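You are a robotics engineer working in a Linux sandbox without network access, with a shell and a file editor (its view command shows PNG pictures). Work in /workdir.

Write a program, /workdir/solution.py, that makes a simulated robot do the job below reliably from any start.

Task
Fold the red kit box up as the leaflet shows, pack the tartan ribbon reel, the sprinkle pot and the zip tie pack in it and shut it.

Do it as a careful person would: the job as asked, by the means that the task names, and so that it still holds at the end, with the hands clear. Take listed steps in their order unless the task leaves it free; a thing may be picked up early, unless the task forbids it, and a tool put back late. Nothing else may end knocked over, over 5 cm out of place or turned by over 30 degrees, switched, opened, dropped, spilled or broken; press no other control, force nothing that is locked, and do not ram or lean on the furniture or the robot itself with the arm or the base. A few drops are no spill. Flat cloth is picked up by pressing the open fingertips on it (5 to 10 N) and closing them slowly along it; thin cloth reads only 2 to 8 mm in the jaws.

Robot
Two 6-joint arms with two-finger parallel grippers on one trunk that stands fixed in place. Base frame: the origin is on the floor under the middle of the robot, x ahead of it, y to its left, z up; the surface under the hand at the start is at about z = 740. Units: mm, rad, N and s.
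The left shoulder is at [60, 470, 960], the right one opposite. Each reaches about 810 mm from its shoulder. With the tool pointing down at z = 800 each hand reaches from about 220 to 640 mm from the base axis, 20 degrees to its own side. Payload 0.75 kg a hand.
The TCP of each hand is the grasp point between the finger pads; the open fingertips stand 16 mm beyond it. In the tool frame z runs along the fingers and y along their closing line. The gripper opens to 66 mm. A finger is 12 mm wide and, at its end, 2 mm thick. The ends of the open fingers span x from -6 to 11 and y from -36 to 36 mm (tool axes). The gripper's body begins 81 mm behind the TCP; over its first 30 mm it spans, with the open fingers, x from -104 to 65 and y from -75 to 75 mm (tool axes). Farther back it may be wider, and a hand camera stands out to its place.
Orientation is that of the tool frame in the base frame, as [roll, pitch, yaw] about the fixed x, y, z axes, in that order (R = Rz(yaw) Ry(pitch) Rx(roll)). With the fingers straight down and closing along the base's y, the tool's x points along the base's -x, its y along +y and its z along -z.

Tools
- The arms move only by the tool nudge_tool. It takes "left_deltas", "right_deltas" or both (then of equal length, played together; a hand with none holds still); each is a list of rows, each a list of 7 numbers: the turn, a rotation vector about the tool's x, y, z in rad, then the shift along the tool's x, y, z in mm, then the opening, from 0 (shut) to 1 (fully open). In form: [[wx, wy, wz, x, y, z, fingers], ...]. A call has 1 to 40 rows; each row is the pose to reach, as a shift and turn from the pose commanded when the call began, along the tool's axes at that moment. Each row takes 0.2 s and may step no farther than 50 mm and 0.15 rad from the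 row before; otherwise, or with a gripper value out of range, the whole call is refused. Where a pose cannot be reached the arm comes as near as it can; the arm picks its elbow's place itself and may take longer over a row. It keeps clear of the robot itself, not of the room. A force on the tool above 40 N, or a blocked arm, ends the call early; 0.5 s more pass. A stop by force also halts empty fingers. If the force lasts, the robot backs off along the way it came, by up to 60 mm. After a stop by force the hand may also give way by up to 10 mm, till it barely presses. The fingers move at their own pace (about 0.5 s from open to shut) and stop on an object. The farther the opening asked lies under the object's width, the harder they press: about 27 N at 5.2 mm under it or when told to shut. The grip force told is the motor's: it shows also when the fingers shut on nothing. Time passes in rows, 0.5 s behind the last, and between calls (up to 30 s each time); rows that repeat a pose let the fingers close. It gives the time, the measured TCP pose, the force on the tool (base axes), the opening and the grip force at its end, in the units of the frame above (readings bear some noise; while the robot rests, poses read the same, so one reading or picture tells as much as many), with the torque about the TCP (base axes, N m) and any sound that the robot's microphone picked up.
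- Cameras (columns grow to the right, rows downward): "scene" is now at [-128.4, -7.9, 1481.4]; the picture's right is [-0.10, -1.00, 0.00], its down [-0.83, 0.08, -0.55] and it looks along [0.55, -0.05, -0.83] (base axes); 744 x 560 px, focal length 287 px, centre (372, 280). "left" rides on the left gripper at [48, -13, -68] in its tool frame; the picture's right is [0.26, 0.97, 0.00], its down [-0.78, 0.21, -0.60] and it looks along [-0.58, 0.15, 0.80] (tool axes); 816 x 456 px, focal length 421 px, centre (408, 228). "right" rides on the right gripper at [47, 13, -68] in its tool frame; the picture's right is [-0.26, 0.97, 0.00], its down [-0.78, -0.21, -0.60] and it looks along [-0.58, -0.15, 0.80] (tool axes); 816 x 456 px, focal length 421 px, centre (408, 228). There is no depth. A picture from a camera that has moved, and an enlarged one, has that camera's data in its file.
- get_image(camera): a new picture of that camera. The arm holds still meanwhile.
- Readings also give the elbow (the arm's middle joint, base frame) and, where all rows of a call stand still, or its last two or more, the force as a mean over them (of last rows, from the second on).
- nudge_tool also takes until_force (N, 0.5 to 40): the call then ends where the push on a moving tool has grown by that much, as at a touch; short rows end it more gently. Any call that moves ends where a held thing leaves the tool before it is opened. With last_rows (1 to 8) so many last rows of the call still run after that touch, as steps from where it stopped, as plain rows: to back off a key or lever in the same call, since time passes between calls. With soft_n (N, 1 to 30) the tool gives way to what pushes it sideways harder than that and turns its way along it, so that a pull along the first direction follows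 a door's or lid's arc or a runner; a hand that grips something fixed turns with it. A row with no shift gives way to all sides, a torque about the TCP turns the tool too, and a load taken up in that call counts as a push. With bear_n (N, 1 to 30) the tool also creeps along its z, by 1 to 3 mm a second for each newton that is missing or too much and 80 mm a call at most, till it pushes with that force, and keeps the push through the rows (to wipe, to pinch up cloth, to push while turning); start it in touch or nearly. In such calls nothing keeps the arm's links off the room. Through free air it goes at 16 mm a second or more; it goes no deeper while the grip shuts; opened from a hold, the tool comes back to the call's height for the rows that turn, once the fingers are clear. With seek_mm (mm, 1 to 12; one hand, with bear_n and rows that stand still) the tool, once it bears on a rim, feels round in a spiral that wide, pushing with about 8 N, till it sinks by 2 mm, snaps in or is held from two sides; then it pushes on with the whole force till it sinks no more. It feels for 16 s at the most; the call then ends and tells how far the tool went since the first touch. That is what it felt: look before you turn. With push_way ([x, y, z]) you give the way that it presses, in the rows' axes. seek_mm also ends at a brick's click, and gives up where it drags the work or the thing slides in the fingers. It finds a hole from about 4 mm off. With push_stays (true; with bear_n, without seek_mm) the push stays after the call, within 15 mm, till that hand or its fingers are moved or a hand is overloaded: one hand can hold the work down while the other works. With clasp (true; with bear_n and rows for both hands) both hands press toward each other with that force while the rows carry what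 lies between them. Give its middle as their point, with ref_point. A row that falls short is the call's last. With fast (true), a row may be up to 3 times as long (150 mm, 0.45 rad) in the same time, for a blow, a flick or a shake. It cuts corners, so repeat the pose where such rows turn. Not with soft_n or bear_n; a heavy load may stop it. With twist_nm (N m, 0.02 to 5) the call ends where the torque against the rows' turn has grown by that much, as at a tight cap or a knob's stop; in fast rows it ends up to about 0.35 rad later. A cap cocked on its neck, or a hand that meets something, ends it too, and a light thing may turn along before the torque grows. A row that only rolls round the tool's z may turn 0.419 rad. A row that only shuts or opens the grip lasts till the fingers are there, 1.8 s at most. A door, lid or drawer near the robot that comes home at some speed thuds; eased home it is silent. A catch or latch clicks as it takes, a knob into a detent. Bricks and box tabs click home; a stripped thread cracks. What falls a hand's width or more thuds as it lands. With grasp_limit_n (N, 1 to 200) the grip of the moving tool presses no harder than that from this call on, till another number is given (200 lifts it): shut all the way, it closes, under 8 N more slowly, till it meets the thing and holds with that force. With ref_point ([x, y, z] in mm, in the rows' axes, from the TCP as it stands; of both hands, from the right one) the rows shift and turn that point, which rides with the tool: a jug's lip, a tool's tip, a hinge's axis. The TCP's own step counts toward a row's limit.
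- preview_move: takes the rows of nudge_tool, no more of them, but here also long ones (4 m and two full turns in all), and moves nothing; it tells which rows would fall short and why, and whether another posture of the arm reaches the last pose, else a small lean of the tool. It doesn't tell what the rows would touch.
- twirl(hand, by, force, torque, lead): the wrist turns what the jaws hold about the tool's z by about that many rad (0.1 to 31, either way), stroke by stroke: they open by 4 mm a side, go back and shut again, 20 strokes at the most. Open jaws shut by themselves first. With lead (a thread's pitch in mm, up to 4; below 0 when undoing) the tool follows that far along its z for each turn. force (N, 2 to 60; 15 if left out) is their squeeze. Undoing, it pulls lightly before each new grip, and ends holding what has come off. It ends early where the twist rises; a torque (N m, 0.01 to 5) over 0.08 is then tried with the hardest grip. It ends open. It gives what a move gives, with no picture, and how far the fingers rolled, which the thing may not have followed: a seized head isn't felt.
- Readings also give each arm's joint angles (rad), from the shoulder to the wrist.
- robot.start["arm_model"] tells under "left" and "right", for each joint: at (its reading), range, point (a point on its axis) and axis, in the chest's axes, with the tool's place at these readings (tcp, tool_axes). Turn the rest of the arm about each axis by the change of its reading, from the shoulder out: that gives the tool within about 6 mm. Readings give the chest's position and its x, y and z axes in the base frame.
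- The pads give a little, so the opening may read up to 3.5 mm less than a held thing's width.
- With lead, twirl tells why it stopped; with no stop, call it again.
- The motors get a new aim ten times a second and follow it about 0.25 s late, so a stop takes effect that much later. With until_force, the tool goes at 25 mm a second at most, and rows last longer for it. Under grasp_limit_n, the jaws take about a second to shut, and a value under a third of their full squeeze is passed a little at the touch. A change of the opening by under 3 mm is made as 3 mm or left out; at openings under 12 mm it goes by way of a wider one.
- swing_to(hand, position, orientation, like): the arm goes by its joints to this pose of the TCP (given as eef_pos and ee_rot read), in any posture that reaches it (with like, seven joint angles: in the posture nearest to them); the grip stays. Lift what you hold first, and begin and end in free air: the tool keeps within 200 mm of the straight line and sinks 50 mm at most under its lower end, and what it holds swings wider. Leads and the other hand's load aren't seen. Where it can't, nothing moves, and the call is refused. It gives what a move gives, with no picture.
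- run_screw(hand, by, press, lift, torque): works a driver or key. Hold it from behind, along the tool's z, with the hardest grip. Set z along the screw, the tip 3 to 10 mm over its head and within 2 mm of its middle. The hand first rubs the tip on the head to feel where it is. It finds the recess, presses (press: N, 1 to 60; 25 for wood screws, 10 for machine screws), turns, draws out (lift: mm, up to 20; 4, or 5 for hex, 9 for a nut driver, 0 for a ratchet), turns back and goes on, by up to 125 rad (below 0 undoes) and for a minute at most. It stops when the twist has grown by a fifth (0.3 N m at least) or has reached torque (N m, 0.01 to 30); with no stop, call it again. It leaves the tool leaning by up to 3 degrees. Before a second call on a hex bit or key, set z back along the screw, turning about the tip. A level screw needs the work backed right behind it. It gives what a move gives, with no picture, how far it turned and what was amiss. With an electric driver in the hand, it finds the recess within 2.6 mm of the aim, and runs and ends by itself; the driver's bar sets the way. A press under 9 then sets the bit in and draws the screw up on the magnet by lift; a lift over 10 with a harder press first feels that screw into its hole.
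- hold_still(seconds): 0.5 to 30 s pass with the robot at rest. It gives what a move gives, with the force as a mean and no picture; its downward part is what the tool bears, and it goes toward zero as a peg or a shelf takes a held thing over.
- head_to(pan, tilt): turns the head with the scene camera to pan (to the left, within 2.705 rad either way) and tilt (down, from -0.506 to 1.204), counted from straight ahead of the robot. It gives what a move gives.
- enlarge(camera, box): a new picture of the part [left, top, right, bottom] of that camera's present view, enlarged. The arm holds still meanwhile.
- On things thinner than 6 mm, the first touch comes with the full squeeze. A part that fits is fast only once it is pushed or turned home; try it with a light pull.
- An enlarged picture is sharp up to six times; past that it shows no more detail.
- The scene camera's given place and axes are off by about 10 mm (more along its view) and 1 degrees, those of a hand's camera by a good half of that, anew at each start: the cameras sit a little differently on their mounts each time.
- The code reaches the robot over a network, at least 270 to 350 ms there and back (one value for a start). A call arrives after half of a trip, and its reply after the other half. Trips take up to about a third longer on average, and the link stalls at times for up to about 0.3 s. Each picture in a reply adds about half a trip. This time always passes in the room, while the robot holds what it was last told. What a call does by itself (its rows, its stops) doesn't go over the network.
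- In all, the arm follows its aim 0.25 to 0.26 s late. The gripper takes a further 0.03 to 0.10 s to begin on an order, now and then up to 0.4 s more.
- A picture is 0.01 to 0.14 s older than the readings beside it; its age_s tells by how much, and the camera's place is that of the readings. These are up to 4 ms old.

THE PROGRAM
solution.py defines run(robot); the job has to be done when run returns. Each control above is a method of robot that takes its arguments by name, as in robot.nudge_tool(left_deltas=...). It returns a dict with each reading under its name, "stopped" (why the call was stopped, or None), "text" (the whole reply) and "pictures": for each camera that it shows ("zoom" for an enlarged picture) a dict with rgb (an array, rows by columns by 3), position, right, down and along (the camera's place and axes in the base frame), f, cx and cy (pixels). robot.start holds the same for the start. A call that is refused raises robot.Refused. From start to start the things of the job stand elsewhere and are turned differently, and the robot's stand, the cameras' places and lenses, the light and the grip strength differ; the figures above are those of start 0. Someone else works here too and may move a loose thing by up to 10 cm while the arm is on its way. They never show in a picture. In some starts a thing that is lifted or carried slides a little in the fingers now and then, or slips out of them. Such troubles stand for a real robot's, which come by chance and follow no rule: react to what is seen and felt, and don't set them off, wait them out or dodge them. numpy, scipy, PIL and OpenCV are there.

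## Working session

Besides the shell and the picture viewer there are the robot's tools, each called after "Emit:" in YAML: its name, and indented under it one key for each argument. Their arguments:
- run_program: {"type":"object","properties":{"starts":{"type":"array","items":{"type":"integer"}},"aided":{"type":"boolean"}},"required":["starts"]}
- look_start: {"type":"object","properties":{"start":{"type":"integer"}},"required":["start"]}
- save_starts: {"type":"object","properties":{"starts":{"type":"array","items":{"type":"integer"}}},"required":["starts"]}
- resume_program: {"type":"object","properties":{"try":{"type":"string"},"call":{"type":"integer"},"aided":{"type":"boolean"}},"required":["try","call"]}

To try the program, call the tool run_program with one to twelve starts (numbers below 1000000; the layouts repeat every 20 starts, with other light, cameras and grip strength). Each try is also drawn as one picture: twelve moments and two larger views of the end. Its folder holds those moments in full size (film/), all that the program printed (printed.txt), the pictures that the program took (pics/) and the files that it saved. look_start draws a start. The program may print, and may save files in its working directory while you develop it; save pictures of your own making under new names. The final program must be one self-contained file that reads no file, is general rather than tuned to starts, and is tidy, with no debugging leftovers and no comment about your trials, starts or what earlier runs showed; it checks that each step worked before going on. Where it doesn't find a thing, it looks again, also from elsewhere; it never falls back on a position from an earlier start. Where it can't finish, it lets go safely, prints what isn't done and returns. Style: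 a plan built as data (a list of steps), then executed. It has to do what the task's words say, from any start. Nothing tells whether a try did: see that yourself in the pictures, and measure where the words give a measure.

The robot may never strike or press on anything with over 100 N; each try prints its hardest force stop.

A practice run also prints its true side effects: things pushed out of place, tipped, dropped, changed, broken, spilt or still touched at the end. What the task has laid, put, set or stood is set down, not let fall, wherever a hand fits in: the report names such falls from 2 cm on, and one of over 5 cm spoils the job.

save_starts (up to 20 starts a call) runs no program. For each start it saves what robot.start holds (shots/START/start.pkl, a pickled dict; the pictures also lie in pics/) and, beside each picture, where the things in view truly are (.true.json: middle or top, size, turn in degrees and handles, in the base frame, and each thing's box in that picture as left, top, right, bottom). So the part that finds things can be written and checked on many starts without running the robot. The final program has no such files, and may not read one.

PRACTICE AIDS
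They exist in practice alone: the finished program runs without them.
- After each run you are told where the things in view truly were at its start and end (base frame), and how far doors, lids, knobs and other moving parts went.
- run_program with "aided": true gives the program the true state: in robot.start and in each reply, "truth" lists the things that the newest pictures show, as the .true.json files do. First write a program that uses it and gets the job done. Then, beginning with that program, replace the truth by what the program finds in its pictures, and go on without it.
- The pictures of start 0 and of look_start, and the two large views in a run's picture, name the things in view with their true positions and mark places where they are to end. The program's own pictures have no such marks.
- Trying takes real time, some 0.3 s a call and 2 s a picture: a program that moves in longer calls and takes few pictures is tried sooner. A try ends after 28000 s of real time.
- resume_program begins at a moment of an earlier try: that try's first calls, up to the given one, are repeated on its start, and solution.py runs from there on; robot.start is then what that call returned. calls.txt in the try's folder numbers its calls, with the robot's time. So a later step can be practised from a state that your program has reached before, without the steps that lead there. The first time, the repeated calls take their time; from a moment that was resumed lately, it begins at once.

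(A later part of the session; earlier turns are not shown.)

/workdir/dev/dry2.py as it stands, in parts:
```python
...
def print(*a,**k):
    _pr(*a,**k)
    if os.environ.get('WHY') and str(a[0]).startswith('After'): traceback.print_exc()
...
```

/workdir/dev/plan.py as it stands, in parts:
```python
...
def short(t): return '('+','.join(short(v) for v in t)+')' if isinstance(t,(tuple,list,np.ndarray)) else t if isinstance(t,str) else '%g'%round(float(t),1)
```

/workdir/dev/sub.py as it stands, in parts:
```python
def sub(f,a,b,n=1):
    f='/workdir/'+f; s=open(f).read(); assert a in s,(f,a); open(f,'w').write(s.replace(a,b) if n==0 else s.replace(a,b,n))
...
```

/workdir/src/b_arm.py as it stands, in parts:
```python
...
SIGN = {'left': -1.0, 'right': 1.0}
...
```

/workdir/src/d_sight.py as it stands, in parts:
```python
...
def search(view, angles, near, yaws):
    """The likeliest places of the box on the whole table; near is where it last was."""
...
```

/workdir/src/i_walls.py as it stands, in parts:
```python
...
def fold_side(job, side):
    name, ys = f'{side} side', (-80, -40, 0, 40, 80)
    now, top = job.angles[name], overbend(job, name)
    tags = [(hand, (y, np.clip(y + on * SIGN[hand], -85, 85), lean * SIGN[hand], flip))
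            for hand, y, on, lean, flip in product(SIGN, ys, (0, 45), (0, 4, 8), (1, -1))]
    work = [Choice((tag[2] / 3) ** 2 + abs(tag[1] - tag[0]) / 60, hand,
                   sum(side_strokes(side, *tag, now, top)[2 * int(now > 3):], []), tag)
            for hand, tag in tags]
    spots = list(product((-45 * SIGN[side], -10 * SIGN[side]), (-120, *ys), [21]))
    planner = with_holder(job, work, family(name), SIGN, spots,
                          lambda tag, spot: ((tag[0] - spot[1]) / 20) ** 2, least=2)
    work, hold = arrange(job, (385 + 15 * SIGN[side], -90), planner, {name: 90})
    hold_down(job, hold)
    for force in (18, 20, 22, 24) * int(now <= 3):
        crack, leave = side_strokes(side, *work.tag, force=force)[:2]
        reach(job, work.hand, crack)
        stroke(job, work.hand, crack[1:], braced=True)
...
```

```bash
cd /workdir && cat dev/dry2.py dev/dryall.sh dev/st.py dev/harness.py dev/sh.py dev/fm.py dev/lg.sh; ls runs | tail -20
```

```text
import sys
exec(open('/workdir/dev/ld.py').read()); exec(open('src/z_run.py').read())
class Fake:
    class Refused(Exception): pass
    def __init__(s,start): s.start=start; s.cmd={h:read_pose(start,h) for h in SIGN}; s.t=0; s.calls=0; s.rows=0
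    def reply(s):
        r={'t':s.t,'text':'','stopped':None}; s.calls+=1
        for h,T in s.cmd.items():
            q=ik(h,T); r.update({h+'_eef_pos':T[:3,3],h+'_ee_rot':Rotation.from_matrix(T[:3,:3]).as_euler('xyz'),h+'_joint angles':np.insert(q,2,0),h+'_grasp_force':2,h+'_opening':GAP[0]})
        return r
    def nudge_tool(s,**k):
        for h in SIGN:
            if h+'_deltas' in k:
                R=np.array(k[h+'_deltas']); s.cmd[h]=s.cmd[h]@twist(R[-1,:6]); n=len(R)
        s.t+=n*.2+1; return s.reply()
    def hold_still(s,seconds): s.t+=seconds; return s.reply()
    def swing_to(s,hand,position,orientation,like): s.cmd[hand]=pose(Rotation.from_euler('xyz',orientation).as_matrix(),position); return s.reply()
GAP=[20]
CUR=[None]
EXP={'side':91,'ear':85,'wing':90}
def look(self,guesses={}):
    t=CUR[0]; A=self.angles; self.robot.looks=getattr(self.robot,'looks',0)+1
    if guesses:
        n=list(guesses)[0]
        if 'raise the front' in t: A.update(zip(ROLL,(30,9,1)))
        elif 'tuck' in t: self.clicks+=2
        elif 'lift the lid' in t: A['lid']=5
        elif 'raise the back' in t: A.update(zip(BACK,(31,20,0)))
        elif n=='flap': A[n]=54
        elif 'shut' in t: pass
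        else: A[n]=EXP[n.split()[-1]]
    return set(NAMES)
Job.look=look
import traceback
def back_off(job):
    if os.environ.get('WHY'): traceback.print_exc()
    raise KeyError
_pr=print
def print(*a,**k):
    _pr(*a,**k)
    if os.environ.get('WHY') and str(a[0]).startswith('After'): traceback.print_exc()
def settle(*a,**k): pass
def shortfall(*a): return np.zeros(3)
xyh=lambda B:'%.0f,%.0f,%.0f'%(B[0,3],B[1,3],heading(B)%360)
OUT=[]
_arr=arrange
def arrange(job,*a,**k):
    t=time.process_time(); r=_arr(job,*a,**k); OUT.append('%s%.0f'%(r[0].hand[0],sum(c.cost for c in r))+('[%.0fs]'%(time.process_time()-t) if time.process_time()-t>5 else '')); return r
_sl=slide
def slide(job,goal,ch): OUT.append('->'+xyh(goal)+('' if len(ch)>1 else ch[0].hand[0].upper())); _sl(job,goal,ch)
_att=attempt
def attempt(job,step):
    CUR[0]=step.text; OUT.append(' '+ab(step.text.replace('fold the ','').replace('the ',''))+':')
    if job.attempt>0: raise KeyError
    return _att(job,step)
def spot_items(job,names,near,view=None,span=0):
    for n in names:
        t=job.truth[n]
        note_item(job,n,job.items[n] if n in job.items else ITEMS[n].block._replace(pose=on_table(*t['centre'][:2],0 if is_round(n) else t['yaw'])@SUPPORTED))
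    return list(names)
def aim_at_item(job,name,k): return k
def in_hand(job,name): return True
def truth_items(job,start_no):
    T=json.load(open(glob.glob(f'shots/{start_no}/**/*scene*.true.json',recursive=True)[0])); T=T if isinstance(T,list) else T.get('things',T)
    return {t['name']:t for t in T}
def setup(s):
    st=pickle.load(open(f'shots/{s}/start.pkl','rb')); robot=Fake(st); job=Job(robot); d=truth_items(job,s); b=d['red kit box']
    job.box=on_table(*b['centre'][:2],b['yaw']); job.calibrated=True; job.overview=lambda:job.scene; v=job.scene
    f=v.refine(inv(job.box)@v.camera,FLAT,LOOSE,0,(14,8,4,3,2)); job.scene.camera=job.box@f.camera; job.truth=d; CUR.append(d); survey(job)
    for h in SIGN: job.swing(h,PARKED[h])
    return job,robot,b
if __name__=='__main__':
  for s in map(int,sys.argv[1:]):
    job,robot,b=setup(s)
    OUT.clear(); t=time.process_time()
    try: u=execute(job,make_plan(job))
    except KeyError: u='FAIL'
    print(s,xyh(on_table(*b['centre'][:2],b['yaw'])),''.join(OUT),'| t %.0f calls %d looks %d cpu %.0f'%(robot.t,robot.calls,robot.looks,time.process_time()-t),u or '',flush=True)
cd /workdir; python3 dev/dry2.py 0 1 2 3 4 5 6 7 8 9 > /tmp/d0.txt 2>&1 & python3 dev/dry2.py 10 11 12 13 14 15 16 17 18 19 > /tmp/d1.txt 2>&1; wait; cat /tmp/d0.txt /tmp/d1.txt
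# exec this, then job=state('069_start19',59)
import sys; sys.argv=sys.argv[:1]
exec(open('/workdir/dev/dry2.py').read().split("def look(")[0])
def _fancy(v):
    if isinstance(v,tuple) and len(v)==4 and isinstance(v[0],str): return Block(*v[1:])
    if isinstance(v,dict): return {k:_fancy(x) for k,x in v.items()}
    return v
xyh=lambda B:'%.0f,%.0f,%.0f'%(B[0,3],B[1,3],heading(B)%360)
def state(run,n):
    st=pickle.load(open(f'/workdir/runs/{run}/state_{n}.pkl','rb')); job=Job.__new__(Job); arms=st.pop('arms'); sc=st.pop('scene')
    job.__dict__.update({k:_fancy(v) for k,v in st.items()}); job.arms={}
    for h,d in arms.items(): job.arms[h]=Arm.__new__(Arm); job.arms[h].__dict__.update(d)
    job.scene=View.__new__(View); job.scene.__dict__.update(sc); job.robot=Fake(job.reply); job.robot.cmd={h:a.command for h,a in job.arms.items()}
    job.look=lambda guesses={}:set(NAMES)
    return job

# ---- dev harness
import pickle as _pk, base64 as _b64, time as _time, traceback as _tb
np.set_printoptions(suppress=True,linewidth=200,precision=1)
_L=open('log.txt','w'); _D=open('detail.txt','w'); _SH=[]; _N=[0]; _TR={'A':dict(FLAT),'B':None,'raw':None}
def LOG(*a): print(*a,file=_L,flush=True); print(*a,file=_D,flush=True)
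def _tname(n): return n[12:].replace('lid flap','flap').replace('lid wing','wing')
def _ab(n): return ''.join(w[0] for w in n.split())
def _short(t): return '(%.0f,%.0f)'%tuple(t[:2,3]) if isinstance(t,np.ndarray) and t.ndim==2 else '('+','.join(_short(v) for v in t)+')' if isinstance(t,(tuple,list,np.ndarray)) else str(t) if isinstance(t,str) or t is None else '%g'%round(float(t),1)
def _xyh(B): return '%.0f %.0f %.1f'%(B[0,3],B[1,3],heading(B)%360)
def _truth(truth,B):
    A=_TR['A']; T={_tname(t['name']):t for t in truth if t['name'].startswith('red kit box')}
    for n,t in T.items():
        if 'now' in t: A[n]=t['now']
    ns=[n for n in T if n in FLAT and 'wing' not in n and 'ear' not in n]
    P=np.array([apply(place(n,A),PANELS[n].hinge) for n in ns]+[[0,0,1.5]]*('' in T)); Q=np.array([T[n]['pivot'] for n in ns]+([T['']['centre']] if '' in T else []))
    if len(P)>1 and B is not None: _TR['B']=on_table(*least_squares(lambda x:(apply(on_table(*x),P)-Q)[:,:2].ravel(),[*B[:2,3],heading(B)]).x)
    _TR['raw']=truth
_call=Job.call
def _c(self,name,**kw):
    try: r=_call(self,name,**kw)
    except Stuck as e: LOG('   REFUSED',e); _N[0]+=1; raise
    _N[0]+=1
    if r.get('truth'): _truth(r['truth'],self.box)
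    if 'pictures' in r and r['pictures']:
        p=list(r['pictures'].values())[0]
        _SH.append(dict(n=_N[0],cam=kw.get('camera'),zoom=name=='enlarge',png=cv2.imencode('.png',p['rgb'])[1].tobytes(),pic={k:v for k,v in p.items() if k!='rgb'},truth=r.get('truth'),box=self.box,angles=dict(self.angles),mount=self.scene_mount,
            reply={k:v for k,v in self.reply.items() if k not in('pictures','text','truth')},arms={h:dict(a.__dict__) for h,a in self.arms.items()}))
    elif 't' in r:
        extra=[l for l in r['text'].split('\n') if not l.startswith(('t:','left_','right_','chest','head','stops so')) and 'joints allow' not in l]
        if extra: LOG('   #',_N[0],extra)
        if self.box is not None:
            Bi=inv(self.box); I=lambda v:' '.join('%.0f'%x for x in v); o='%d %s t%.0f'%(_N[0],name[:4],r['t'])
            for h,a in self.arms.items():
                if h+'_deltas' in kw or a.push.any() or kw.get('hand')==h:
                    o+=' | %s%s at %s short %s push %s F %s gap %.0f grip %.1f'%(h[0],len(kw.get(h+'_deltas',[])),I(apply(Bi@self.where(h),tip())),I(shortfall(self,h)),I(Bi[:3,:3]@a.push),I(Bi[:3,:3]@r[h+'_wrist_force']),r[h+'_opening'],r[h+'_grasp_force'])
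            _print(o,file=_D,flush=True)
    return r
Job.call=_c
_look=Job.look
def _lk(self,guesses={},*a,**k):
    t=_time.process_time()
    try: seen=_look(self,guesses,*a,**k)
    except Stuck as e: LOG('  look',_N[0],'FAILED',e); _SH[-1]['guesses']=guesses; raise
    _SH[-1]['guesses']=guesses; B=_TR['B']; A=_TR['A']
    s=' '.join('%s%s%.0f'%(_ab(n),'=' if n in seen else '?',self.angles[n])+('/%.0f'%A[n] if B is not None else '') for n in HINGES if n in guesses or B is not None and abs(A[n]-self.angles[n])>5)
    LOG('  look',_N[0],_xyh(self.box),'' if B is None else 'err %.1f %.1f %.1f'%(*(self.box-B)[:2,3],(heading(self.box)-heading(B)+180)%360-180),s)
    return seen
Job.look=_lk
_arr=arrange
def arrange(job,*a,**k):
    t=_time.process_time(); r=_arr(job,*a,**k)
    LOG('  plan',_N[0],*['%s %.1f %s'%(c.hand[0],c.cost,_short(c.tag)) for c in r],'cpu %.1f'%(_time.process_time()-t)); return r
_slide=slide
def slide(job,goal,ch): LOG('  slide',_N[0],_xyh(job.box),'->',_xyh(goal),[c.hand[0]+_short(c.tag) for c in ch]); return _slide(job,goal,ch)
def _plain(v):
    if isinstance(v,Block): return ('Block',*v)
    if isinstance(v,dict): return {k:_plain(x) for k,x in v.items()}
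    return v
def _fancy(v):
    if isinstance(v,tuple) and len(v)==4 and isinstance(v[0],str): return Block(*v[1:])
    if isinstance(v,dict): return {k:_fancy(x) for k,x in v.items()}
    return v
def _mark(job,text):
    st={k:_plain(v) for k,v in job.__dict__.items() if k not in('robot','reply','scene','arms')}
    st.update(arms={h:dict(a.__dict__) for h,a in job.arms.items()},scene={k:v for k,v in job.scene.__dict__.items() if k in('f','centre','camera','size')},N=_N[0],text=text,TA=dict(_TR['A']),order=_ORDER[0],reply={k:v for k,v in job.reply.items() if k not in('pictures','truth')})
    _pk.dump(st,open('state_%d.pkl'%_N[0],'wb'))
_ORDER=[None]
def _restore(robot):
    st=_pk.loads(_b64.b64decode(STATE)); job=Job.__new__(Job); _N[0]=st.pop('N'); text=st.pop('text'); _TR['A']=st.pop('TA'); _ORDER[0]=st.pop('order'); arms=st.pop('arms'); sc=st.pop('scene')
    job.__dict__.update({k:_fancy(v) for k,v in st.items()}); job.robot=robot; job.arms={}
    if 't' in robot.start: job.reply=robot.start
    for h,d in arms.items(): job.arms[h]=Arm.__new__(Arm); job.arms[h].__dict__.update(d)
    job.scene=View.__new__(View); job.scene.__dict__.update(sc); return job,text
_att=attempt
class _Enough(Exception): pass
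def attempt(job,step):
    if STOP and STOP in step.text: _mark(job,step.text); LOG('STOP',_N[0]); raise _Enough()
    LOG(step.text.upper(),'try',job.attempt,'call',_N[0],'t %.0f'%job.reply['t']); _mark(job,step.text)
    return _att(job,step)
_print=print
def print(*a,**k):
    if 'file' not in k: LOG('  !!',_N[0],*a)
    _print(*a,**k)
def run(robot):
    job=None
    try:
        if STATE: job,text=_restore(robot)
        else: job,text=Job(robot),None
        undone=execute(job,PREPARATION)
        if not undone:
            if _ORDER[0] is None: _ORDER[0]=job.box
            B,job.box=job.box,_ORDER[0]; steps=make_plan(job); job.box=B; names=[s.text for s in steps]
            if 'EXTRA' in globals(): EXTRA(job)
            text={'roll the inner wall down':'tuck the inner wall in','click the tabs home':'tuck the inner wall in'}.get(text,text)
            undone=execute(job,steps[names.index(text) if text in names else 0:])
        if undone: print('NOT DONE',undone[0].text); back_off(job)
    except _Enough: pass
    except Exception: print(_tb.format_exc()[-900:])
    finally:
        LOG('END',_N[0],'t %.0f cpu %.0f'%(job.reply['t'],_time.process_time())); _pk.dump(_SH,open('shots.pkl','wb'))
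_spot=spot_shape
def spot_shape(view,shape,*a):
    b,m=_spot(view,shape,*a); n=[k for k,v in ITEMS.items() if v is shape]
    t=[t for t in _TR['raw'] or [] if n and t['name']==n[0]]
    LOG('  spot',_N[0],n[0][:6] if n else 'thing',_xyh(b.pose),'merit %.2f'%m,'err %.1f %.1f yaw %.0f tilt %s'%(*(b.pose[:2,3]-t[0]['centre'][:2]),(heading(b.pose)-t[0]['yaw']+90)%180-90 if not is_round(n[0]) else 0,t[0].get('tilt')) if t else '')
    return b,m
_fa=fit_arms
_LASTFIT=[0]
def fit_arms(*a): _LASTFIT[0]=_fa(*a); return _LASTFIT[0]
_cal=calibrate
def _calib(job):
    _cal(job); LOG('  calib %.2f'%_LASTFIT[0],*[(h[0],np.degrees(a.offsets).round(1).tolist(),a.tool[:3,3].round(1).tolist()) for h,a in job.arms.items()],list(job.things))
PREPARATION[0]=PREPARATION[0]._replace(act=_calib)
exec(open('/workdir/dev/ld.py').read())
def shots(run):
    S=pickle.load(open(f'runs/{run}/shots.pkl','rb'))
    for s in S: s['pic']['rgb']=cv2.imdecode(np.frombuffer(s['png'],np.uint8),1)
    return S
def view_of(s):
    if s['cam']=='scene': v=View(s['pic']); v.camera=v.camera@s['mount']
    else:
        h=s['cam']; v=View(s['pic'],black=66); a=s['arms'][h]; r=s['reply']; q=ik(h,read_pose(r,h),np.delete(r[h+'_joint angles'],2)); v.camera=fk(h,q+a['offsets'])@a['tool']@a['mount']
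    return v
exec(open('/workdir/dev/sh.py').read())
def hand_shots(run,h):
    S=[s for s in shots(run) if s['cam']==h][:8]
    arm=Arm.__new__(Arm); arm.__dict__.update(S[0]['arms'][h])
    return arm,[(View(s['pic'],black=66),s['reply'][h+'_opening']) for s in S]
def drawf(view,mount,gap,col,im):
    for side in (1,-1):
        c=np.array([(x,side*(gap/2+y),TIP_Z-d) for d in (0,38) for x in (TIP_X[0]-.365*d,TIP_X[1]+.194*d) for y in (.103*d-.19,1.56+.459*d)])
        cv2.polylines(im,[np.int32(cv2.convexHull(np.float32(view.project(mount,c))))],True,col,1)
if __name__=='__main__':
  ims=[]
  for run in sys.argv[1:]:
    for h in SIGN:
        arm,sh=hand_shots(run,h)
        for n in (2,8):
            fit_mount(arm,(sh[:n:2],sh[1:n:2])); D=inv(arm.told_mount)@arm.mount; print(run,h,n,D[:3,3],np.degrees(rotvec(D[:3,:3])))
        for v,g in sh[:2]:
            im=np.uint8(255*(v.rgb/255)**.6).copy(); drawf(v,arm.told_mount,g,(255,255,0),im); drawf(v,arm.mount,g,(0,255,0),im); ims.append(im)
  montage(ims[:4],2,640,'/tmp/m.png')
#!/bin/bash
# lg.sh RUN [from-text] : compact log (no plain looks)
f=$(ls -d /workdir/runs/$1*)/log.txt
awk -v p="$2" 'p==""||index($0,p){on=1} on' $f | grep -v -E '^  look [0-9]+ [-0-9. ]+(err [-0-9. ]+)?$' | sed -E 's/ err [-0-9.]+ [-0-9.]+ [-0-9.]+ / /; s/ cpu [0-9.]+$//' | cut -c1-${3:-170}
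065_start14
065_start5
066_start14
067_start14
068_start5
069_start0
069_start14
069_start19
069_start5
070_start0
071_start5
072_start5
073_start21
073_start22
073_start23
073_start24
073_start28
073_start29
073_start32
073_start39
```

```bash
cd /workdir && cat dev/sub.py && for s in 21 23 24 28 32 39; do echo "== $s"; dev/lg.sh 073_start$s "" 150 | grep -A7 "FOLD THE RIGHT SIDE try 0" | head -9; done
```

```text
def sub(f,a,b,n=1):
    f='/workdir/'+f; s=open(f).read(); assert a in s,(f,a); open(f,'w').write(s.replace(a,b) if n==0 else s.replace(a,b,n))
def cut(f,a,b,new):
    f='/workdir/'+f; s=open(f).read(); i=s.index(a); j=s.index(b,i) if b else len(s); open(f,'w').write(s[:i]+new+s[j:])
== 21
FOLD THE RIGHT SIDE try 0 call 59 t 105
  slide 59 410 -231 165.1 -> 400 -186 180.0 ['l(55,-180)', 'r(-55,230)']
  plan 71 r 0.8 (-80,-35,0,-1) l 1.3 (-45,-120)
  look 80 403 -184 179.8 rs?0/10
   # 83 ['stopped in row 2 (right hand): the force on the tool passed its limit at 40 N (the readings are from after the stop); the commanded pose is 
  !! 83 Trying to fold the right side: a move ended early (stopped in row 2 (right hand): the force on the tool passed its limit at 40 N (the readings
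  look 90 429 -186 176.6 rs=84/84 rfe=-7/-7 rbe=-7/-7
FOLD THE RIGHT SIDE try 1 call 90 t 201
== 23
FOLD THE RIGHT SIDE try 0 call 87 t 204
  slide 87 373 -160 179.0 -> 400 -162 179.0 ['r(0,30)']
  plan 100 r 0.9 (-80,-35,0,-1) l 1.4 (-10,-120)
  look 110 401 -162 178.5 rs?0/9
   # 113 ['stopped in row 2 (right hand): the force on the tool passed its limit at 40 N (the readings are from after the stop); the commanded pose is
  !! 113 Trying to fold the right side: a move ended early (stopped in row 2 (right hand): the force on the tool passed its limit at 40 N (the reading
  look 120 428 -164 175.1 rs=84/83 rfe=-5/-5 rbe=-5/-6
FOLD THE RIGHT SIDE try 1 call 120 t 301
== 24
FOLD THE RIGHT SIDE try 0 call 87 t 193
  slide 87 354 -149 178.6 -> 400 -126 178.6 ['r(0,30)']
  plan 100 r 0.8 (-80,-35,0,1) l 0.9 (-45,-120)
  look 109 399 -126 177.6 rs?0/6
   # 112 ['stopped in row 2 (right hand): the force on the tool passed its limit at 40 N (the readings are from after the stop); the commanded pose is
  !! 112 Trying to fold the right side: a move ended early (stopped in row 2 (right hand): the force on the tool passed its limit at 40 N (the reading
  look 119 418 -122 177.4 rs=84/83 rfe=-6/-6 rbe=-6/-6 lbe?-45/-34
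FOLD THE RIGHT SIDE try 1 call 119 t 283
== 28
FOLD THE RIGHT SIDE try 0 call 85 t 188
  slide 85 368 -250 179.5 -> 400 -234 179.5 ['r(0,30)']
  look 95 400 -235 178.6 lfe?-46/-35
  plan 96 r 0.8 (-80,-35,0,-1) l 2.4 (-10,-120)
  look 98 401 -235 178.7 lfe?-46/-34
  look 101 401 -235 178.7 lfe?-46/-34
  look 105 401 -234 178.8 rs?0/8 lfe?-46/-34
   # 108 ['stopped in row 2 (right hand): the force on the tool passed its limit at 40 N (the readings are from after the stop); the commanded pose is
== 32
FOLD THE RIGHT SIDE try 0 call 85 t 192
  slide 85 370 -225 179.9 -> 400 -222 179.9 ['r(0,30)']
  plan 96 r 0.8 (-80,-35,0,-1) l 2.8 (-45,-120)
  look 105 401 -221 178.5 rs?0/7
   # 108 ['stopped in row 2 (right hand): the force on the tool passed its limit at 40 N (the readings are from after the stop); the commanded pose is
  !! 108 Trying to fold the right side: a move ended early (stopped in row 2 (right hand): the force on the tool passed its limit at 40 N (the reading
  look 115 431 -222 175.7 rs=83/82 rfe=-4/-4 rbe=-4/-4
FOLD THE RIGHT SIDE try 1 call 115 t 272
== 39
FOLD THE RIGHT SIDE try 0 call 59 t 116
  slide 59 437 -287 178.8 -> 400 -234 178.8 ['r(0,30)']
  plan 70 r 0.8 (-80,-35,0,-1) l 2.4 (-10,-120)
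  look 80 405 -236 180.8 rs?0/7
   # 83 ['stopped in row 2 (right hand): the force on the tool passed its limit at 40 N (the readings are from after the stop); the commanded pose is 
  !! 83 Trying to fold the right side: a move ended early (stopped in row 2 (right hand): the force on the tool passed its limit at 40 N (the readings
  look 90 432 -237 178.4 rs=84/84 rfe=-7/-7 rbe=-8/-8
FOLD THE RIGHT SIDE try 1 call 90 t 216
```

```bash
cd /workdir && grep -E "^(7[5-9]|8[0-5]) " runs/073_start21/detail.txt | cut -c1-230; grep -n "# 83" runs/073_start21/log.txt | cut -c1-500; echo; dev/lg.sh 073_start29 "" 150 | grep -A7 "FOLD THE RIGHT SIDE try 0"; grep -A40 "FOLD THE RIGHT SIDE try 0" runs/073_start29/detail.txt | grep -E "^[0-9]" | tail -22 | head -14 | cut -c1-230
```

```text
75 nudg t152 | l8 at -46 -117 6 short 0 1 -1 push 0 0 -21 F -6 5 22 gap 60 grip 0.2
77 nudg t159 | l0 at -46 -117 6 short 0 1 -1 push 0 0 -21 F -4 4 22 gap 60 grip 0.1 | r22 at 124 -79 33 short -1 -1 1 push 0 0 0 F -2 -2 3 gap 62 grip 0.1
78 nudg t166 | l33 at -46 -117 6 short 0 1 -1 push 8 -0 -21 F -1 -8 24 gap 60 grip 0.4 | r33 at 108 -77 26 short 1 -3 3 push -14 -0 -3 F 14 3 -5 gap 64 grip 6.6
79 nudg t168 | l4 at -46 -117 6 short 0 1 -1 push 0 0 -21 F 3 -4 24 gap 60 grip 0.3 | r4 at 123 -78 34 short -0 -2 -1 push 0 0 0 F -5 -9 -4 gap 62 grip 0.0
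81 nudg t171 | l0 at -45 -117 6 short 0 1 -1 push 0 0 -21 F 4 -4 25 gap 60 grip 0.1 | r6 at 123 -35 33 short -0 -0 -1 push 0 0 0 F -1 -3 3 gap 62 grip 0.0
82 nudg t179 | l36 at -46 -117 6 short 1 1 -0 push 2 0 -21 F 1 -3 23 gap 60 grip 0.4 | r36 at 45 -35 27 short -2 -0 -7 push -4 0 -8 F 14 12 25 gap 37 grip 3.8
83 nudg t181 | l0 at -47 -117 6 short 2 1 -0 push 2 0 -21 F -2 1 0 gap 60 grip 0.1 | r2 at 44 -35 26 short -1 0 -5 push -4 0 -8 F -1 -2 6 gap 36 grip 1.5
84 nudg t184 | l12 at -57 -132 99 short 17 -10 -56 push 0 0 0 F -12 12 -4 gap 65 grip 0.1
85 nudg t187 | r9 at 45 -39 80 short 2 4 -10 push 0 0 0 F 1 2 -6 gap 66 grip 0.1
24:   # 83 ['stopped in row 2 (right hand): the force on the tool passed its limit at 40 N (the readings are from after the stop); the commanded pose is now the measured one']

FOLD THE RIGHT SIDE try 0 call 59 t 113
  slide 59 411 -105 211.8 -> 400 -114 180.0 ['l(0,-180)', 'r(0,230)']
  plan 74 r 0.8 (-80,-35,0,-1) l 1.9 (-45,-80)
  look 83 419 -114 185.0 rs?0/7
  look 90 421 -113 185.0 rs=96/96 rfe=-44/-44 rbe=-44/-44
FOLD THE LEFT SIDE try 0 call 90 t 211
  slide 90 421 -113 185.0 -> 370 -114 180.0 ['l(0,-180)', 'r(-55,230)']
  plan 102 r 1.2 (40,85,0,1) l 1.4 (10,0)
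70 nudg t149 | l9 at -19 -179 3 short -7 -1 1 push 0 0 -11 F 10 -11 14 gap 0 grip 23.2 | r9 at 139 199 4 short -1 -3 0 push 0 0 -11 F -8 -2 -2 gap 0 grip 23.0
72 nudg t151 | l4 at -3 -182 3 short -4 -2 1 push 0 0 -11 F 8 -7 12 gap 0 grip 22.7 | r4 at 159 195 1 short -3 -2 2 push 0 0 -11 F -6 -3 -6 gap 0 grip 22.8
74 nudg t153 | l5 at -2 -180 31 short -1 -1 -2 push 0 0 0 F 0 1 -6 gap 0 grip 22.6 | r5 at 153 197 30 short 1 1 -1 push 0 0 0 F 1 0 -8 gap 0 grip 22.8
75 nudg t160 | l27 at -45 -77 58 short 1 0 -1 push 0 0 0 F 9 -10 4 gap 60 grip 0.2
77 nudg t162 | l2 at -45 -76 28 short 1 0 -3 push 0 0 0 F 7 -7 4 gap 60 grip 0.1
78 nudg t165 | l8 at -46 -77 7 short 2 1 -0 push 0 0 -21 F -8 8 21 gap 60 grip 0.1
80 nudg t173 | l0 at -46 -77 7 short 2 1 -0 push 0 0 -21 F -5 5 23 gap 60 grip 0.0 | r36 at 123 -80 34 short -1 -0 -0 push 0 0 0 F -3 -2 3 gap 62 grip 0.1
81 nudg t181 | l33 at -46 -78 7 short 2 1 -0 push 8 0 -21 F -5 -2 22 gap 60 grip 0.1 | r33 at 110 -79 24 short -1 -1 5 push -14 -0 -3 F 14 1 -7 gap 64 grip 6.0
82 nudg t183 | l4 at -46 -78 7 short 2 1 -0 push 0 0 -21 F -3 3 22 gap 60 grip 0.0 | r4 at 123 -80 34 short -0 0 -0 push 0 0 0 F -6 -10 -4 gap 62 grip 0.0
84 nudg t185 | l0 at -46 -77 7 short 2 1 -0 push 0 0 -21 F -3 2 23 gap 60 grip 0.1 | r6 at 122 -33 33 short 0 -2 -0 push 0 0 0 F -2 -2 4 gap 62 grip 0.1
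85 nudg t193 | l36 at -47 -78 7 short 3 2 -0 push 2 -0 -21 F 0 -5 22 gap 59 grip 0.0 | r36 at 44 -35 27 short -0 -0 -7 push -4 -0 -8 F 14 10 22 gap 37 grip 3.0
86 nudg t195 | l0 at -47 -78 7 short 3 2 -0 push 2 -0 -21 F 1 -6 24 gap 59 grip 0.0 | r2 at 41 -35 22 short 3 0 -2 push -4 -0 -8 F 11 10 21 gap 36 grip 1.2
87 nudg t196 | l0 at -47 -78 7 short 3 2 -0 push 2 -0 -21 F 1 -6 24 gap 59 grip 0.0 | r2 at 39 -35 18 short 4 -0 2 push -4 -0 -8 F 8 9 15 gap 36 grip 1.0
88 hold t209 | l0 at -47 -78 7 short 3 2 -0 push 2 -0 -21 F -1 -4 24 gap 59 grip 0.0 | r0 at 39 -35 17 short 5 -0 3 push -4 -0 -8 F 5 7 17 gap 36 grip 1.3
```

```bash
cd /workdir && python3 - <<'E'
import re,glob
for d in sorted(glob.glob('runs/06[89]*')+glob.glob('runs/07*')):
    try: L=open(d+'/detail.txt').read().split('\n')
    except: continue
    step='';plan=''
    for i,l in enumerate(L):
        if ' try ' in l and l[:1].isupper(): step=l
        if l.startswith('  plan'): plan=l
        if 'SIDE' in step and re.search(r'\| [lr]3[0-9] at -?[345]\d -?\d+ [123]\d short [-\d ]+push -?[345] -?0 -[789] ',l):
            o=[]
            for m in L[i:i+5]:
                f=[x for x in m.split('|')[1:] if re.search(r'push -?[345] -?0 -[789] ',x)]
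                if f: o.append(re.sub(r'.* at (.*) short.* F (.*) gap.* grip (.*)',r'[\1|\2|\3]',f[0]).strip())
            print(d[5:],step[9:20],plan[10:].split('cpu')[0],*o[:4])
E
```

```text
069_start0 LEFT SIDE t  r 1.8 (40,85,0,1) l 1.6 (45,40)  [-46 85 26|-9 -0 19|0.7] [-44 85 23|-5 3 19|2.3] [-40 86 17|1 7 18|1.7] [-40 86 16|-2 4 18|0.9]
069_start0 RIGHT SIDE   r 0.9 (-40,5,0,-1) l 4.7 (-45,-80)  [42 5 26|14 13 20|3.4] [40 5 22|7 6 21|1.9] [38 5 17|-0 -0 15|0.1] [38 5 16|-1 0 15|0.1]
069_start14 LEFT SIDE t r 2.2 (40,85,0,1) l 1.6 (45,40)  [-47 85 26|-10 -3 19|1.1] [-45 85 24|-7 -1 22|1.3] [-41 85 17|-2 3 18|2.6] [-41 85 17|-3 3 20|1.5]
069_start14 RIGHT SIDE  r 0.8 (-40,5,0,-1) l 4.4 (-45,-80)  [43 5 26|13 11 22|3.2] [40 5 21|8 7 18|0.8] [39 5 18|-1 -2 14|0.5] [39 5 17|0 0 14|0.0]
069_start5 RIGHT SIDE  r 0.8 (-80,-35,0,-1) l 2.2 (-45,-80)  [45 -35 26|13 13 20|2.6] [41 -35 21|11 10 20|1.8] [40 -35 17|6 5 15|1.0] [39 -35 16|5 4 17|2.1]
069_start5 LEFT SIDE t r 2.2 (-40,5,0,1) l 2.7 (45,-80)  [-47 5 25|-11 -3 20|0.9] [-45 5 23|-6 2 20|1.6] [-42 5 18|-7 1 16|3.4] [-41 5 16|-9 -1 17|2.8]
073_start21 RIGHT SIDE  r 0.8 (-80,-35,0,-1) l 1.3 (-45,-120)  [45 -35 27|14 12 25|3.8] [44 -35 26|-1 -2 6|1.5]
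073_start23 LEFT SIDE t r 1.0 (0,45,0,1) l 2.4 (45,0)  [-47 45 26|-8 -3 18|1.6] [-45 45 23|-8 -1 20|0.9] [-41 45 17|-0 3 17|3.6] [-41 45 17|-3 2 18|1.7]
073_start23 RIGHT SIDE   r 0.9 (-80,-35,0,-1) l 1.4 (-10,-120)  [46 -36 28|20 19 27|5.4] [45 -35 26|3 3 6|1.5]
073_start24 LEFT SIDE t r 1.6 (0,45,0,1) l 1.8 (45,0)  [-45 44 26|-10 -3 19|0.5] [-44 44 24|-4 1 23|0.0] [-40 44 17|-1 2 19|0.9] [-40 44 16|-2 2 20|0.5]
073_start24 RIGHT SIDE   r 0.8 (-80,-35,0,1) l 0.9 (-45,-120)  [45 -35 27|13 14 23|3.2] [43 -35 26|-1 -3 6|1.5]
073_start28 LEFT SIDE t r 0.8 (-80,-35,0,1) l 2.8 (45,-80)  [-48 -35 26|-8 -0 19|1.4] [-46 -35 23|-8 -0 22|1.8] [-43 -35 18|-8 0 19|2.4] [-41 -36 16|-7 1 20|3.3]
073_start28 RIGHT SIDE  r 0.8 (-80,-35,0,-1) l 2.4 (-10,-120)  [45 -36 26|18 13 28|4.6] [44 -36 25|2 -1 9|2.4]
073_start29 RIGHT SIDE  r 0.8 (-80,-35,0,-1) l 1.9 (-45,-80)  [44 -35 27|14 10 22|3.0] [41 -35 22|11 10 21|1.2] [39 -35 18|8 9 15|1.0] [39 -35 17|5 7 17|1.3]
073_start29 LEFT SIDE t  r 1.2 (40,85,0,1) l 1.4 (10,0)  [-46 85 27|-7 -0 19|0.6] [-44 85 23|-3 3 23|0.1] [-40 85 17|2 5 19|0.8] [-40 85 16|1 5 20|0.1]
073_start32 LEFT SIDE t r 1.2 (-80,-35,0,1) l 1.8 (45,-80)  [-46 -35 26|-8 -1 20|0.5] [-43 -35 24|-5 1 23|0.1] [-40 -35 17|1 4 21|0.6] [-40 -34 16|-0 4 24|0.0]
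073_start32 RIGHT SIDE  r 0.8 (-80,-35,0,-1) l 2.8 (-45,-120)  [44 -36 27|17 13 26|3.9] [43 -36 26|-2 -0 7|2.0]
073_start39 RIGHT SIDE  r 0.8 (-80,-35,0,-1) l 2.4 (-10,-120)  [44 -37 27|16 8 26|4.4] [43 -37 26|-2 -2 8|2.0]
```

```bash
cd /workdir && python3 - <<'E'
exec(open('dev/sub.py').read())
sub('src/i_walls.py',"product(SIGN, ys, (0, 45), (0, 4, 8), (1, -1))]","product(SIGN, ys, (0, 45, 90), (0, 4, 8), (1, -1))]")
sub('src/i_walls.py',"spots = list(product((-45 * SIGN[side], -10 * SIGN[side]), (-120, *ys), [21]))","spots = list(product(SIGN[side] * np.array((-45, -15, 15)), ys, [21]))")
E
time bash dev/dryall.sh | cut -c1-260
```

```text
0 321,-69,160  ls:->370,-90,180r3 rs:->400,-90,180Rr2[6s] rbe:r2 rfe:l1 lbe:r3 lfe:->370,-90,180Rl7 rfw:l1 tiwi:l5 llot:r2 rbw:r3 rw:r2 lw:r2 f:r2 ptrr:->335,-70,180Rl2 psp:l1 pztp:l4 sl:r2 | t 769 calls 187 looks 59 cpu 18 
1 410,-230,165  rs:->400,-174,180r4 ls:->370,-174,180Rr2 lbe:->385,-174,190r4 lfe:l6 rbe:r3 rfe:->370,-174,180l5 rfw:l7 tiwi:->345,-102,180Rl6 llot:->380,-90,180Rr2 rbw:r4 rw:r2 lw:r3 f:r2 ptrr:->335,-70,180Rl2 psp:l1 pztp:l4 sl:r2 | t 786 calls 201 looks 65 c
2 318,-115,197  ls:->370,-90,180r3 rs:->385,-90,180Rr5[6s] rbe:r2 rfe:l1 lbe:r3 lfe:->370,-90,180Rl7 rfw:l1 tiwi:l5 llot:r2 rbw:r3 rw:r2 lw:r2 f:r2 ptrr:->335,-70,180Rl2 psp:l1 pztp:l4 sl:r2 | t 769 calls 187 looks 59 cpu 18 
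3 358,-177,163  ls:->370,-162,180r3 rs:->400,-162,180Rr5 rbe:r3 rfe:l4 lbe:r5 lfe:->340,-174,180Rl7 rfw:l2 tiwi:->360,-90,180Rl4 llot:r1 rbw:r3 rw:r1 lw:r2 f:r1 ptrr:l4 psp:l2 pztp:l4 sl:r2 | t 753 calls 184 looks 59 cpu 17 
4 290,-155,166  ls:->325,-150,180r2 rs:->385,-138,180Rr7[6s] rbe:r2 rfe:l1 lbe:r4 lfe:->340,-150,180Rl7 rfw:l2 tiwi:->360,-90,180Rl4 llot:r1 rbw:r3 rw:r1 lw:r2 f:r1 ptrr:l3 psp:l3 pztp:l5 sl:r2 | t 759 calls 184 looks 59 cpu 20 
5 429,-118,186  rs:->400,-126,180r3[6s] ls:->370,-126,180Rr3 lbe:r4 lfe:->340,-126,180Rl5 rbe:r7 rfe:->370,-126,180Rl2 rfw:l3 tiwi:->360,-90,180Rl4 llot:r1 rbw:r3 rw:r1 lw:r2 f:r1 ptrr:l4 psp:l2 pztp:l4 sl:r2 | t 781 calls 188 looks 61 cpu 22 
6 360,-143,159  ls:->370,-150,180r3 rs:->400,-150,180Rr4 rbe:r3 rfe:l3 lbe:r4 lfe:->340,-150,180Rl7 rfw:l2 tiwi:->360,-90,180Rl4 llot:r1 rbw:r3 rw:r1 lw:r2 f:r1 ptrr:l4 psp:l2 pztp:l4 sl:r2 | t 752 calls 183 looks 59 cpu 18 
7 400,-136,180  rs:r4 ls:->370,-90,180Rr3 lbe:r3 lfe:l5 rbe:r2 rfe:l2 rfw:l1 tiwi:l5 llot:r2 rbw:r3 rw:r2 lw:r2 f:r2 ptrr:->335,-70,180Rl2 psp:l1 pztp:l4 sl:r2 | t 725 calls 171 looks 54 cpu 11 
8 327,-245,183  ls:->370,-234,180r3 rs:->385,-222,190r8[10s] rbe:r4 rfe:->370,-234,180l9 lbe:->400,-234,180Rr7 lfe:->370,-234,170r5[9s] rfw:->375,-234,180l9 tiwi:->285,-138,180Rl6 llot:->380,-138,180Rr4 rbw:r4 rw:r4 lw:r4 f:r4 ptrr:->320,-130,180Rl5 psp:l3 pzt
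9 407,-102,212  rs:->400,-114,180r3[12s] ls:->370,-114,180Rr2 lbe:r4 lfe:->355,-114,180Rl5 rbe:r5 rfe:->370,-114,180Rl2 rfw:l2 tiwi:l6 llot:r3 rbw:r3 rw:r3 lw:r4 f:r3 ptrr:->335,-70,180Rl2 psp:l1 pztp:l4 sl:r2 | t 786 calls 190 looks 60 cpu 27 
10 380,-127,177  ls:r4 rs:->400,-90,180r2[9s] rbe:r2 rfe:l1 lbe:r3 lfe:->370,-90,180Rl7 rfw:l1 tiwi:l5 llot:r2 rbw:r3 rw:r2 lw:r2 f:r2 ptrr:->335,-70,180Rl2 psp:l1 pztp:l4 sl:r2 | t 734 calls 177 looks 57 cpu 18 
11 304,-124,161  ls:->370,-138,180r3 rs:->400,-138,180Rr3 rbe:r2 rfe:l2 lbe:r4 lfe:->340,-126,180Rl6 rfw:l3 tiwi:->360,-90,180Rl4 llot:r1 rbw:r3 rw:r1 lw:r2 f:r1 ptrr:l4 psp:l2 pztp:l4 sl:r2 | t 766 calls 184 looks 59 cpu 18 
12 331,-275,170  ls:->370,-222,180r3 rs:->400,-210,180Rr4[11s] rbe:r4 rfe:l5 lbe:->400,-222,180Rr7 lfe:->370,-222,170r6[9s] rfw:->360,-222,180l5 tiwi:->315,-126,180Rl5 llot:->380,-114,180Rr3 rbw:r4 rw:r3 lw:r4 f:r3 ptrr:->320,-106,180Rl3 psp:l2 pztp:l6 sl:r2 |
13 331,-87,160  ls:->370,-90,180r3 rs:->400,-90,180Rr2[6s] rbe:r2 rfe:l1 lbe:r3 lfe:->370,-90,180Rl7 rfw:l4 tiwi:l5 llot:r2 rbw:r3 rw:r2 lw:r2 f:r2 ptrr:->335,-70,180Rl2 psp:l1 pztp:l4 sl:r2 | t 773 calls 186 looks 59 cpu 17 
14 374,-83,180  ls:r4 rs:->400,-90,180Rr2[6s] rbe:r2 rfe:l1 lbe:r3 lfe:->370,-90,180Rl7 rfw:l2 tiwi:l5 llot:r2 rbw:r3 rw:r2 lw:r2 f:r2 ptrr:->335,-70,180Rl2 psp:l1 pztp:l4 sl:r2 | t 757 calls 180 looks 57 cpu 15 
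15 375,-118,195  ls:->370,-114,180r3 rs:->400,-126,180Rr3[6s] rbe:r2 rfe:l1 lbe:r4 lfe:->355,-114,180Rl6 rfw:l3 tiwi:->360,-90,180Rl4 llot:r1 rbw:r3 rw:r1 lw:r2 f:r1 ptrr:l4 psp:l2 pztp:l4 sl:r2 | t 768 calls 184 looks 59 cpu 18 
16 358,-45,155  ls:->370,-90,180r3 rs:->400,-90,180Rr2[6s] rbe:r2 rfe:l1 lbe:r3 lfe:->370,-90,180Rl7 rfw:l1 tiwi:l5 llot:r2 rbw:r3 rw:r2 lw:r2 f:r2 ptrr:->335,-70,180Rl2 psp:l1 pztp:l4 sl:r2 | t 768 calls 188 looks 59 cpu 18 
17 292,-130,151  ls:->355,-138,180r3 rs:->385,-126,190r3[10s] rbe:r2 rfe:->370,-126,180l1 lbe:r4 lfe:->355,-114,180Rl6 rfw:->360,-126,180Rl3 tiwi:->360,-90,180Rl4 llot:r1 rbw:r3 rw:r1 lw:r2 f:r1 ptrr:l3 psp:l3 pztp:l4 sl:r2 | t 774 calls 195 looks 63 cpu 28 
18 416,-93,151  rs:->400,-90,180r2[6s] ls:->370,-90,180Rr3 lbe:r3 lfe:l5 rbe:r2 rfe:l2 rfw:l1 tiwi:l5 llot:r2 rbw:r3 rw:r2 lw:r2 f:r2 ptrr:->335,-70,180Rl2 psp:l1 pztp:l4 sl:r2 | t 749 calls 180 looks 57 cpu 16 
19 439,-287,179  rs:->385,-234,190r9[9s] ls:->370,-234,180r4 lbe:->400,-234,180Rr7 lfe:->355,-234,170r5[9s] rbe:->370,-234,180r6 rfe:l10 rfw:->360,-234,180Rl5 tiwi:->285,-138,180Rl6 llot:->380,-126,180Rr4 rbw:r4 rw:r4 lw:r4 f:r4 ptrr:->335,-130,180Rl5 psp:l4 p
real	4m0.867s
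user	7m36.265s
sys	0m2.371s
```

```bash
cd /workdir && grep -c FAIL /tmp/d0.txt /tmp/d1.txt; dev/lg.sh 073_start22 "" 200 | head -50
```

```text
/tmp/d0.txt:0
/tmp/d1.txt:0
FIND THE BLANK try 0 call 0 t 0
  spot 5 thing 542 -132 351.7 merit 1.00 
  spot 5 thing 432 262 3.7 merit 0.96 
  spot 6 tartan 522 268 0.0 merit 0.95 err -27.8 11.8 yaw 0 tilt 0
  spot 6 sprink 435 261 0.0 merit 1.00 err -29.9 10.2 yaw 0 tilt 0
  spot 6 zip ti 352 256 94.2 merit 1.00 err -27.7 10.5 yaw 1 tilt 0
  !! 58 Trying to find the blank: a hand camera saw too little of it.
FIND THE BLANK try 1 call 60 t 140
  spot 65 thing 542 -134 351.3 merit 1.00 
  spot 65 thing 432 262 3.7 merit 0.96 
  spot 66 tartan 523 268 0.0 merit 0.95 err -27.4 11.8 yaw 0 tilt 0
  spot 66 sprink 435 262 0.0 merit 1.00 err -29.9 10.6 yaw 0 tilt 0
  spot 66 zip ti 352 256 94.2 merit 1.00 err -27.7 10.5 yaw 1 tilt 0
  !! 116 Trying to find the blank: what the hand cameras saw does not fit together.
FIND THE BLANK try 2 call 118 t 263
  spot 123 thing 543 -135 351.3 merit 1.00 
  spot 123 thing 433 261 4.0 merit 0.96 
  spot 124 tartan 523 267 0.0 merit 0.94 err -26.6 11.4 yaw 0 tilt 0
  spot 124 sprink 436 261 0.0 merit 1.00 err -29.1 10.2 yaw 0 tilt 0
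  spot 124 zip ti 353 256 94.2 merit 1.00 err -27.3 10.1 yaw 1 tilt 0
FIND THE BLANK try 3 call 175 t 380
  spot 180 thing 575 -142 350.7 merit 0.87 
  spot 180 thing 465 251 3.7 merit 0.96 
  spot 181 tartan 556 258 0.0 merit 0.95 err 5.7 2.1 yaw 0 tilt 0
  spot 181 sprink 468 252 0.0 merit 1.00 err 3.2 0.8 yaw 0 tilt 0
  spot 181 zip ti 384 247 93.3 merit 1.00 err 4.2 0.8 yaw 0 tilt 0
  !! 232 Trying to find the blank: a hand camera saw too little of it.
FIND THE BLANK try 4 call 234 t 521
  spot 239 thing 597 -145 351.3 merit 0.65 
  spot 239 thing 478 247 3.3 merit 0.93 
  spot 240 tartan 568 255 0.0 merit 0.93 err 18.5 -0.7 yaw 0 tilt 0
  spot 240 sprink 480 249 0.0 merit 1.00 err 15.2 -2.3 yaw 0 tilt 0
  spot 240 zip ti 395 243 93.3 merit 0.78 err 15.1 -3.1 yaw 0 tilt 0
  !! 290 Trying to find the blank: a hand camera saw too little of it.
  !! 292 NOT DONE find the blank
END 294 t 646
```

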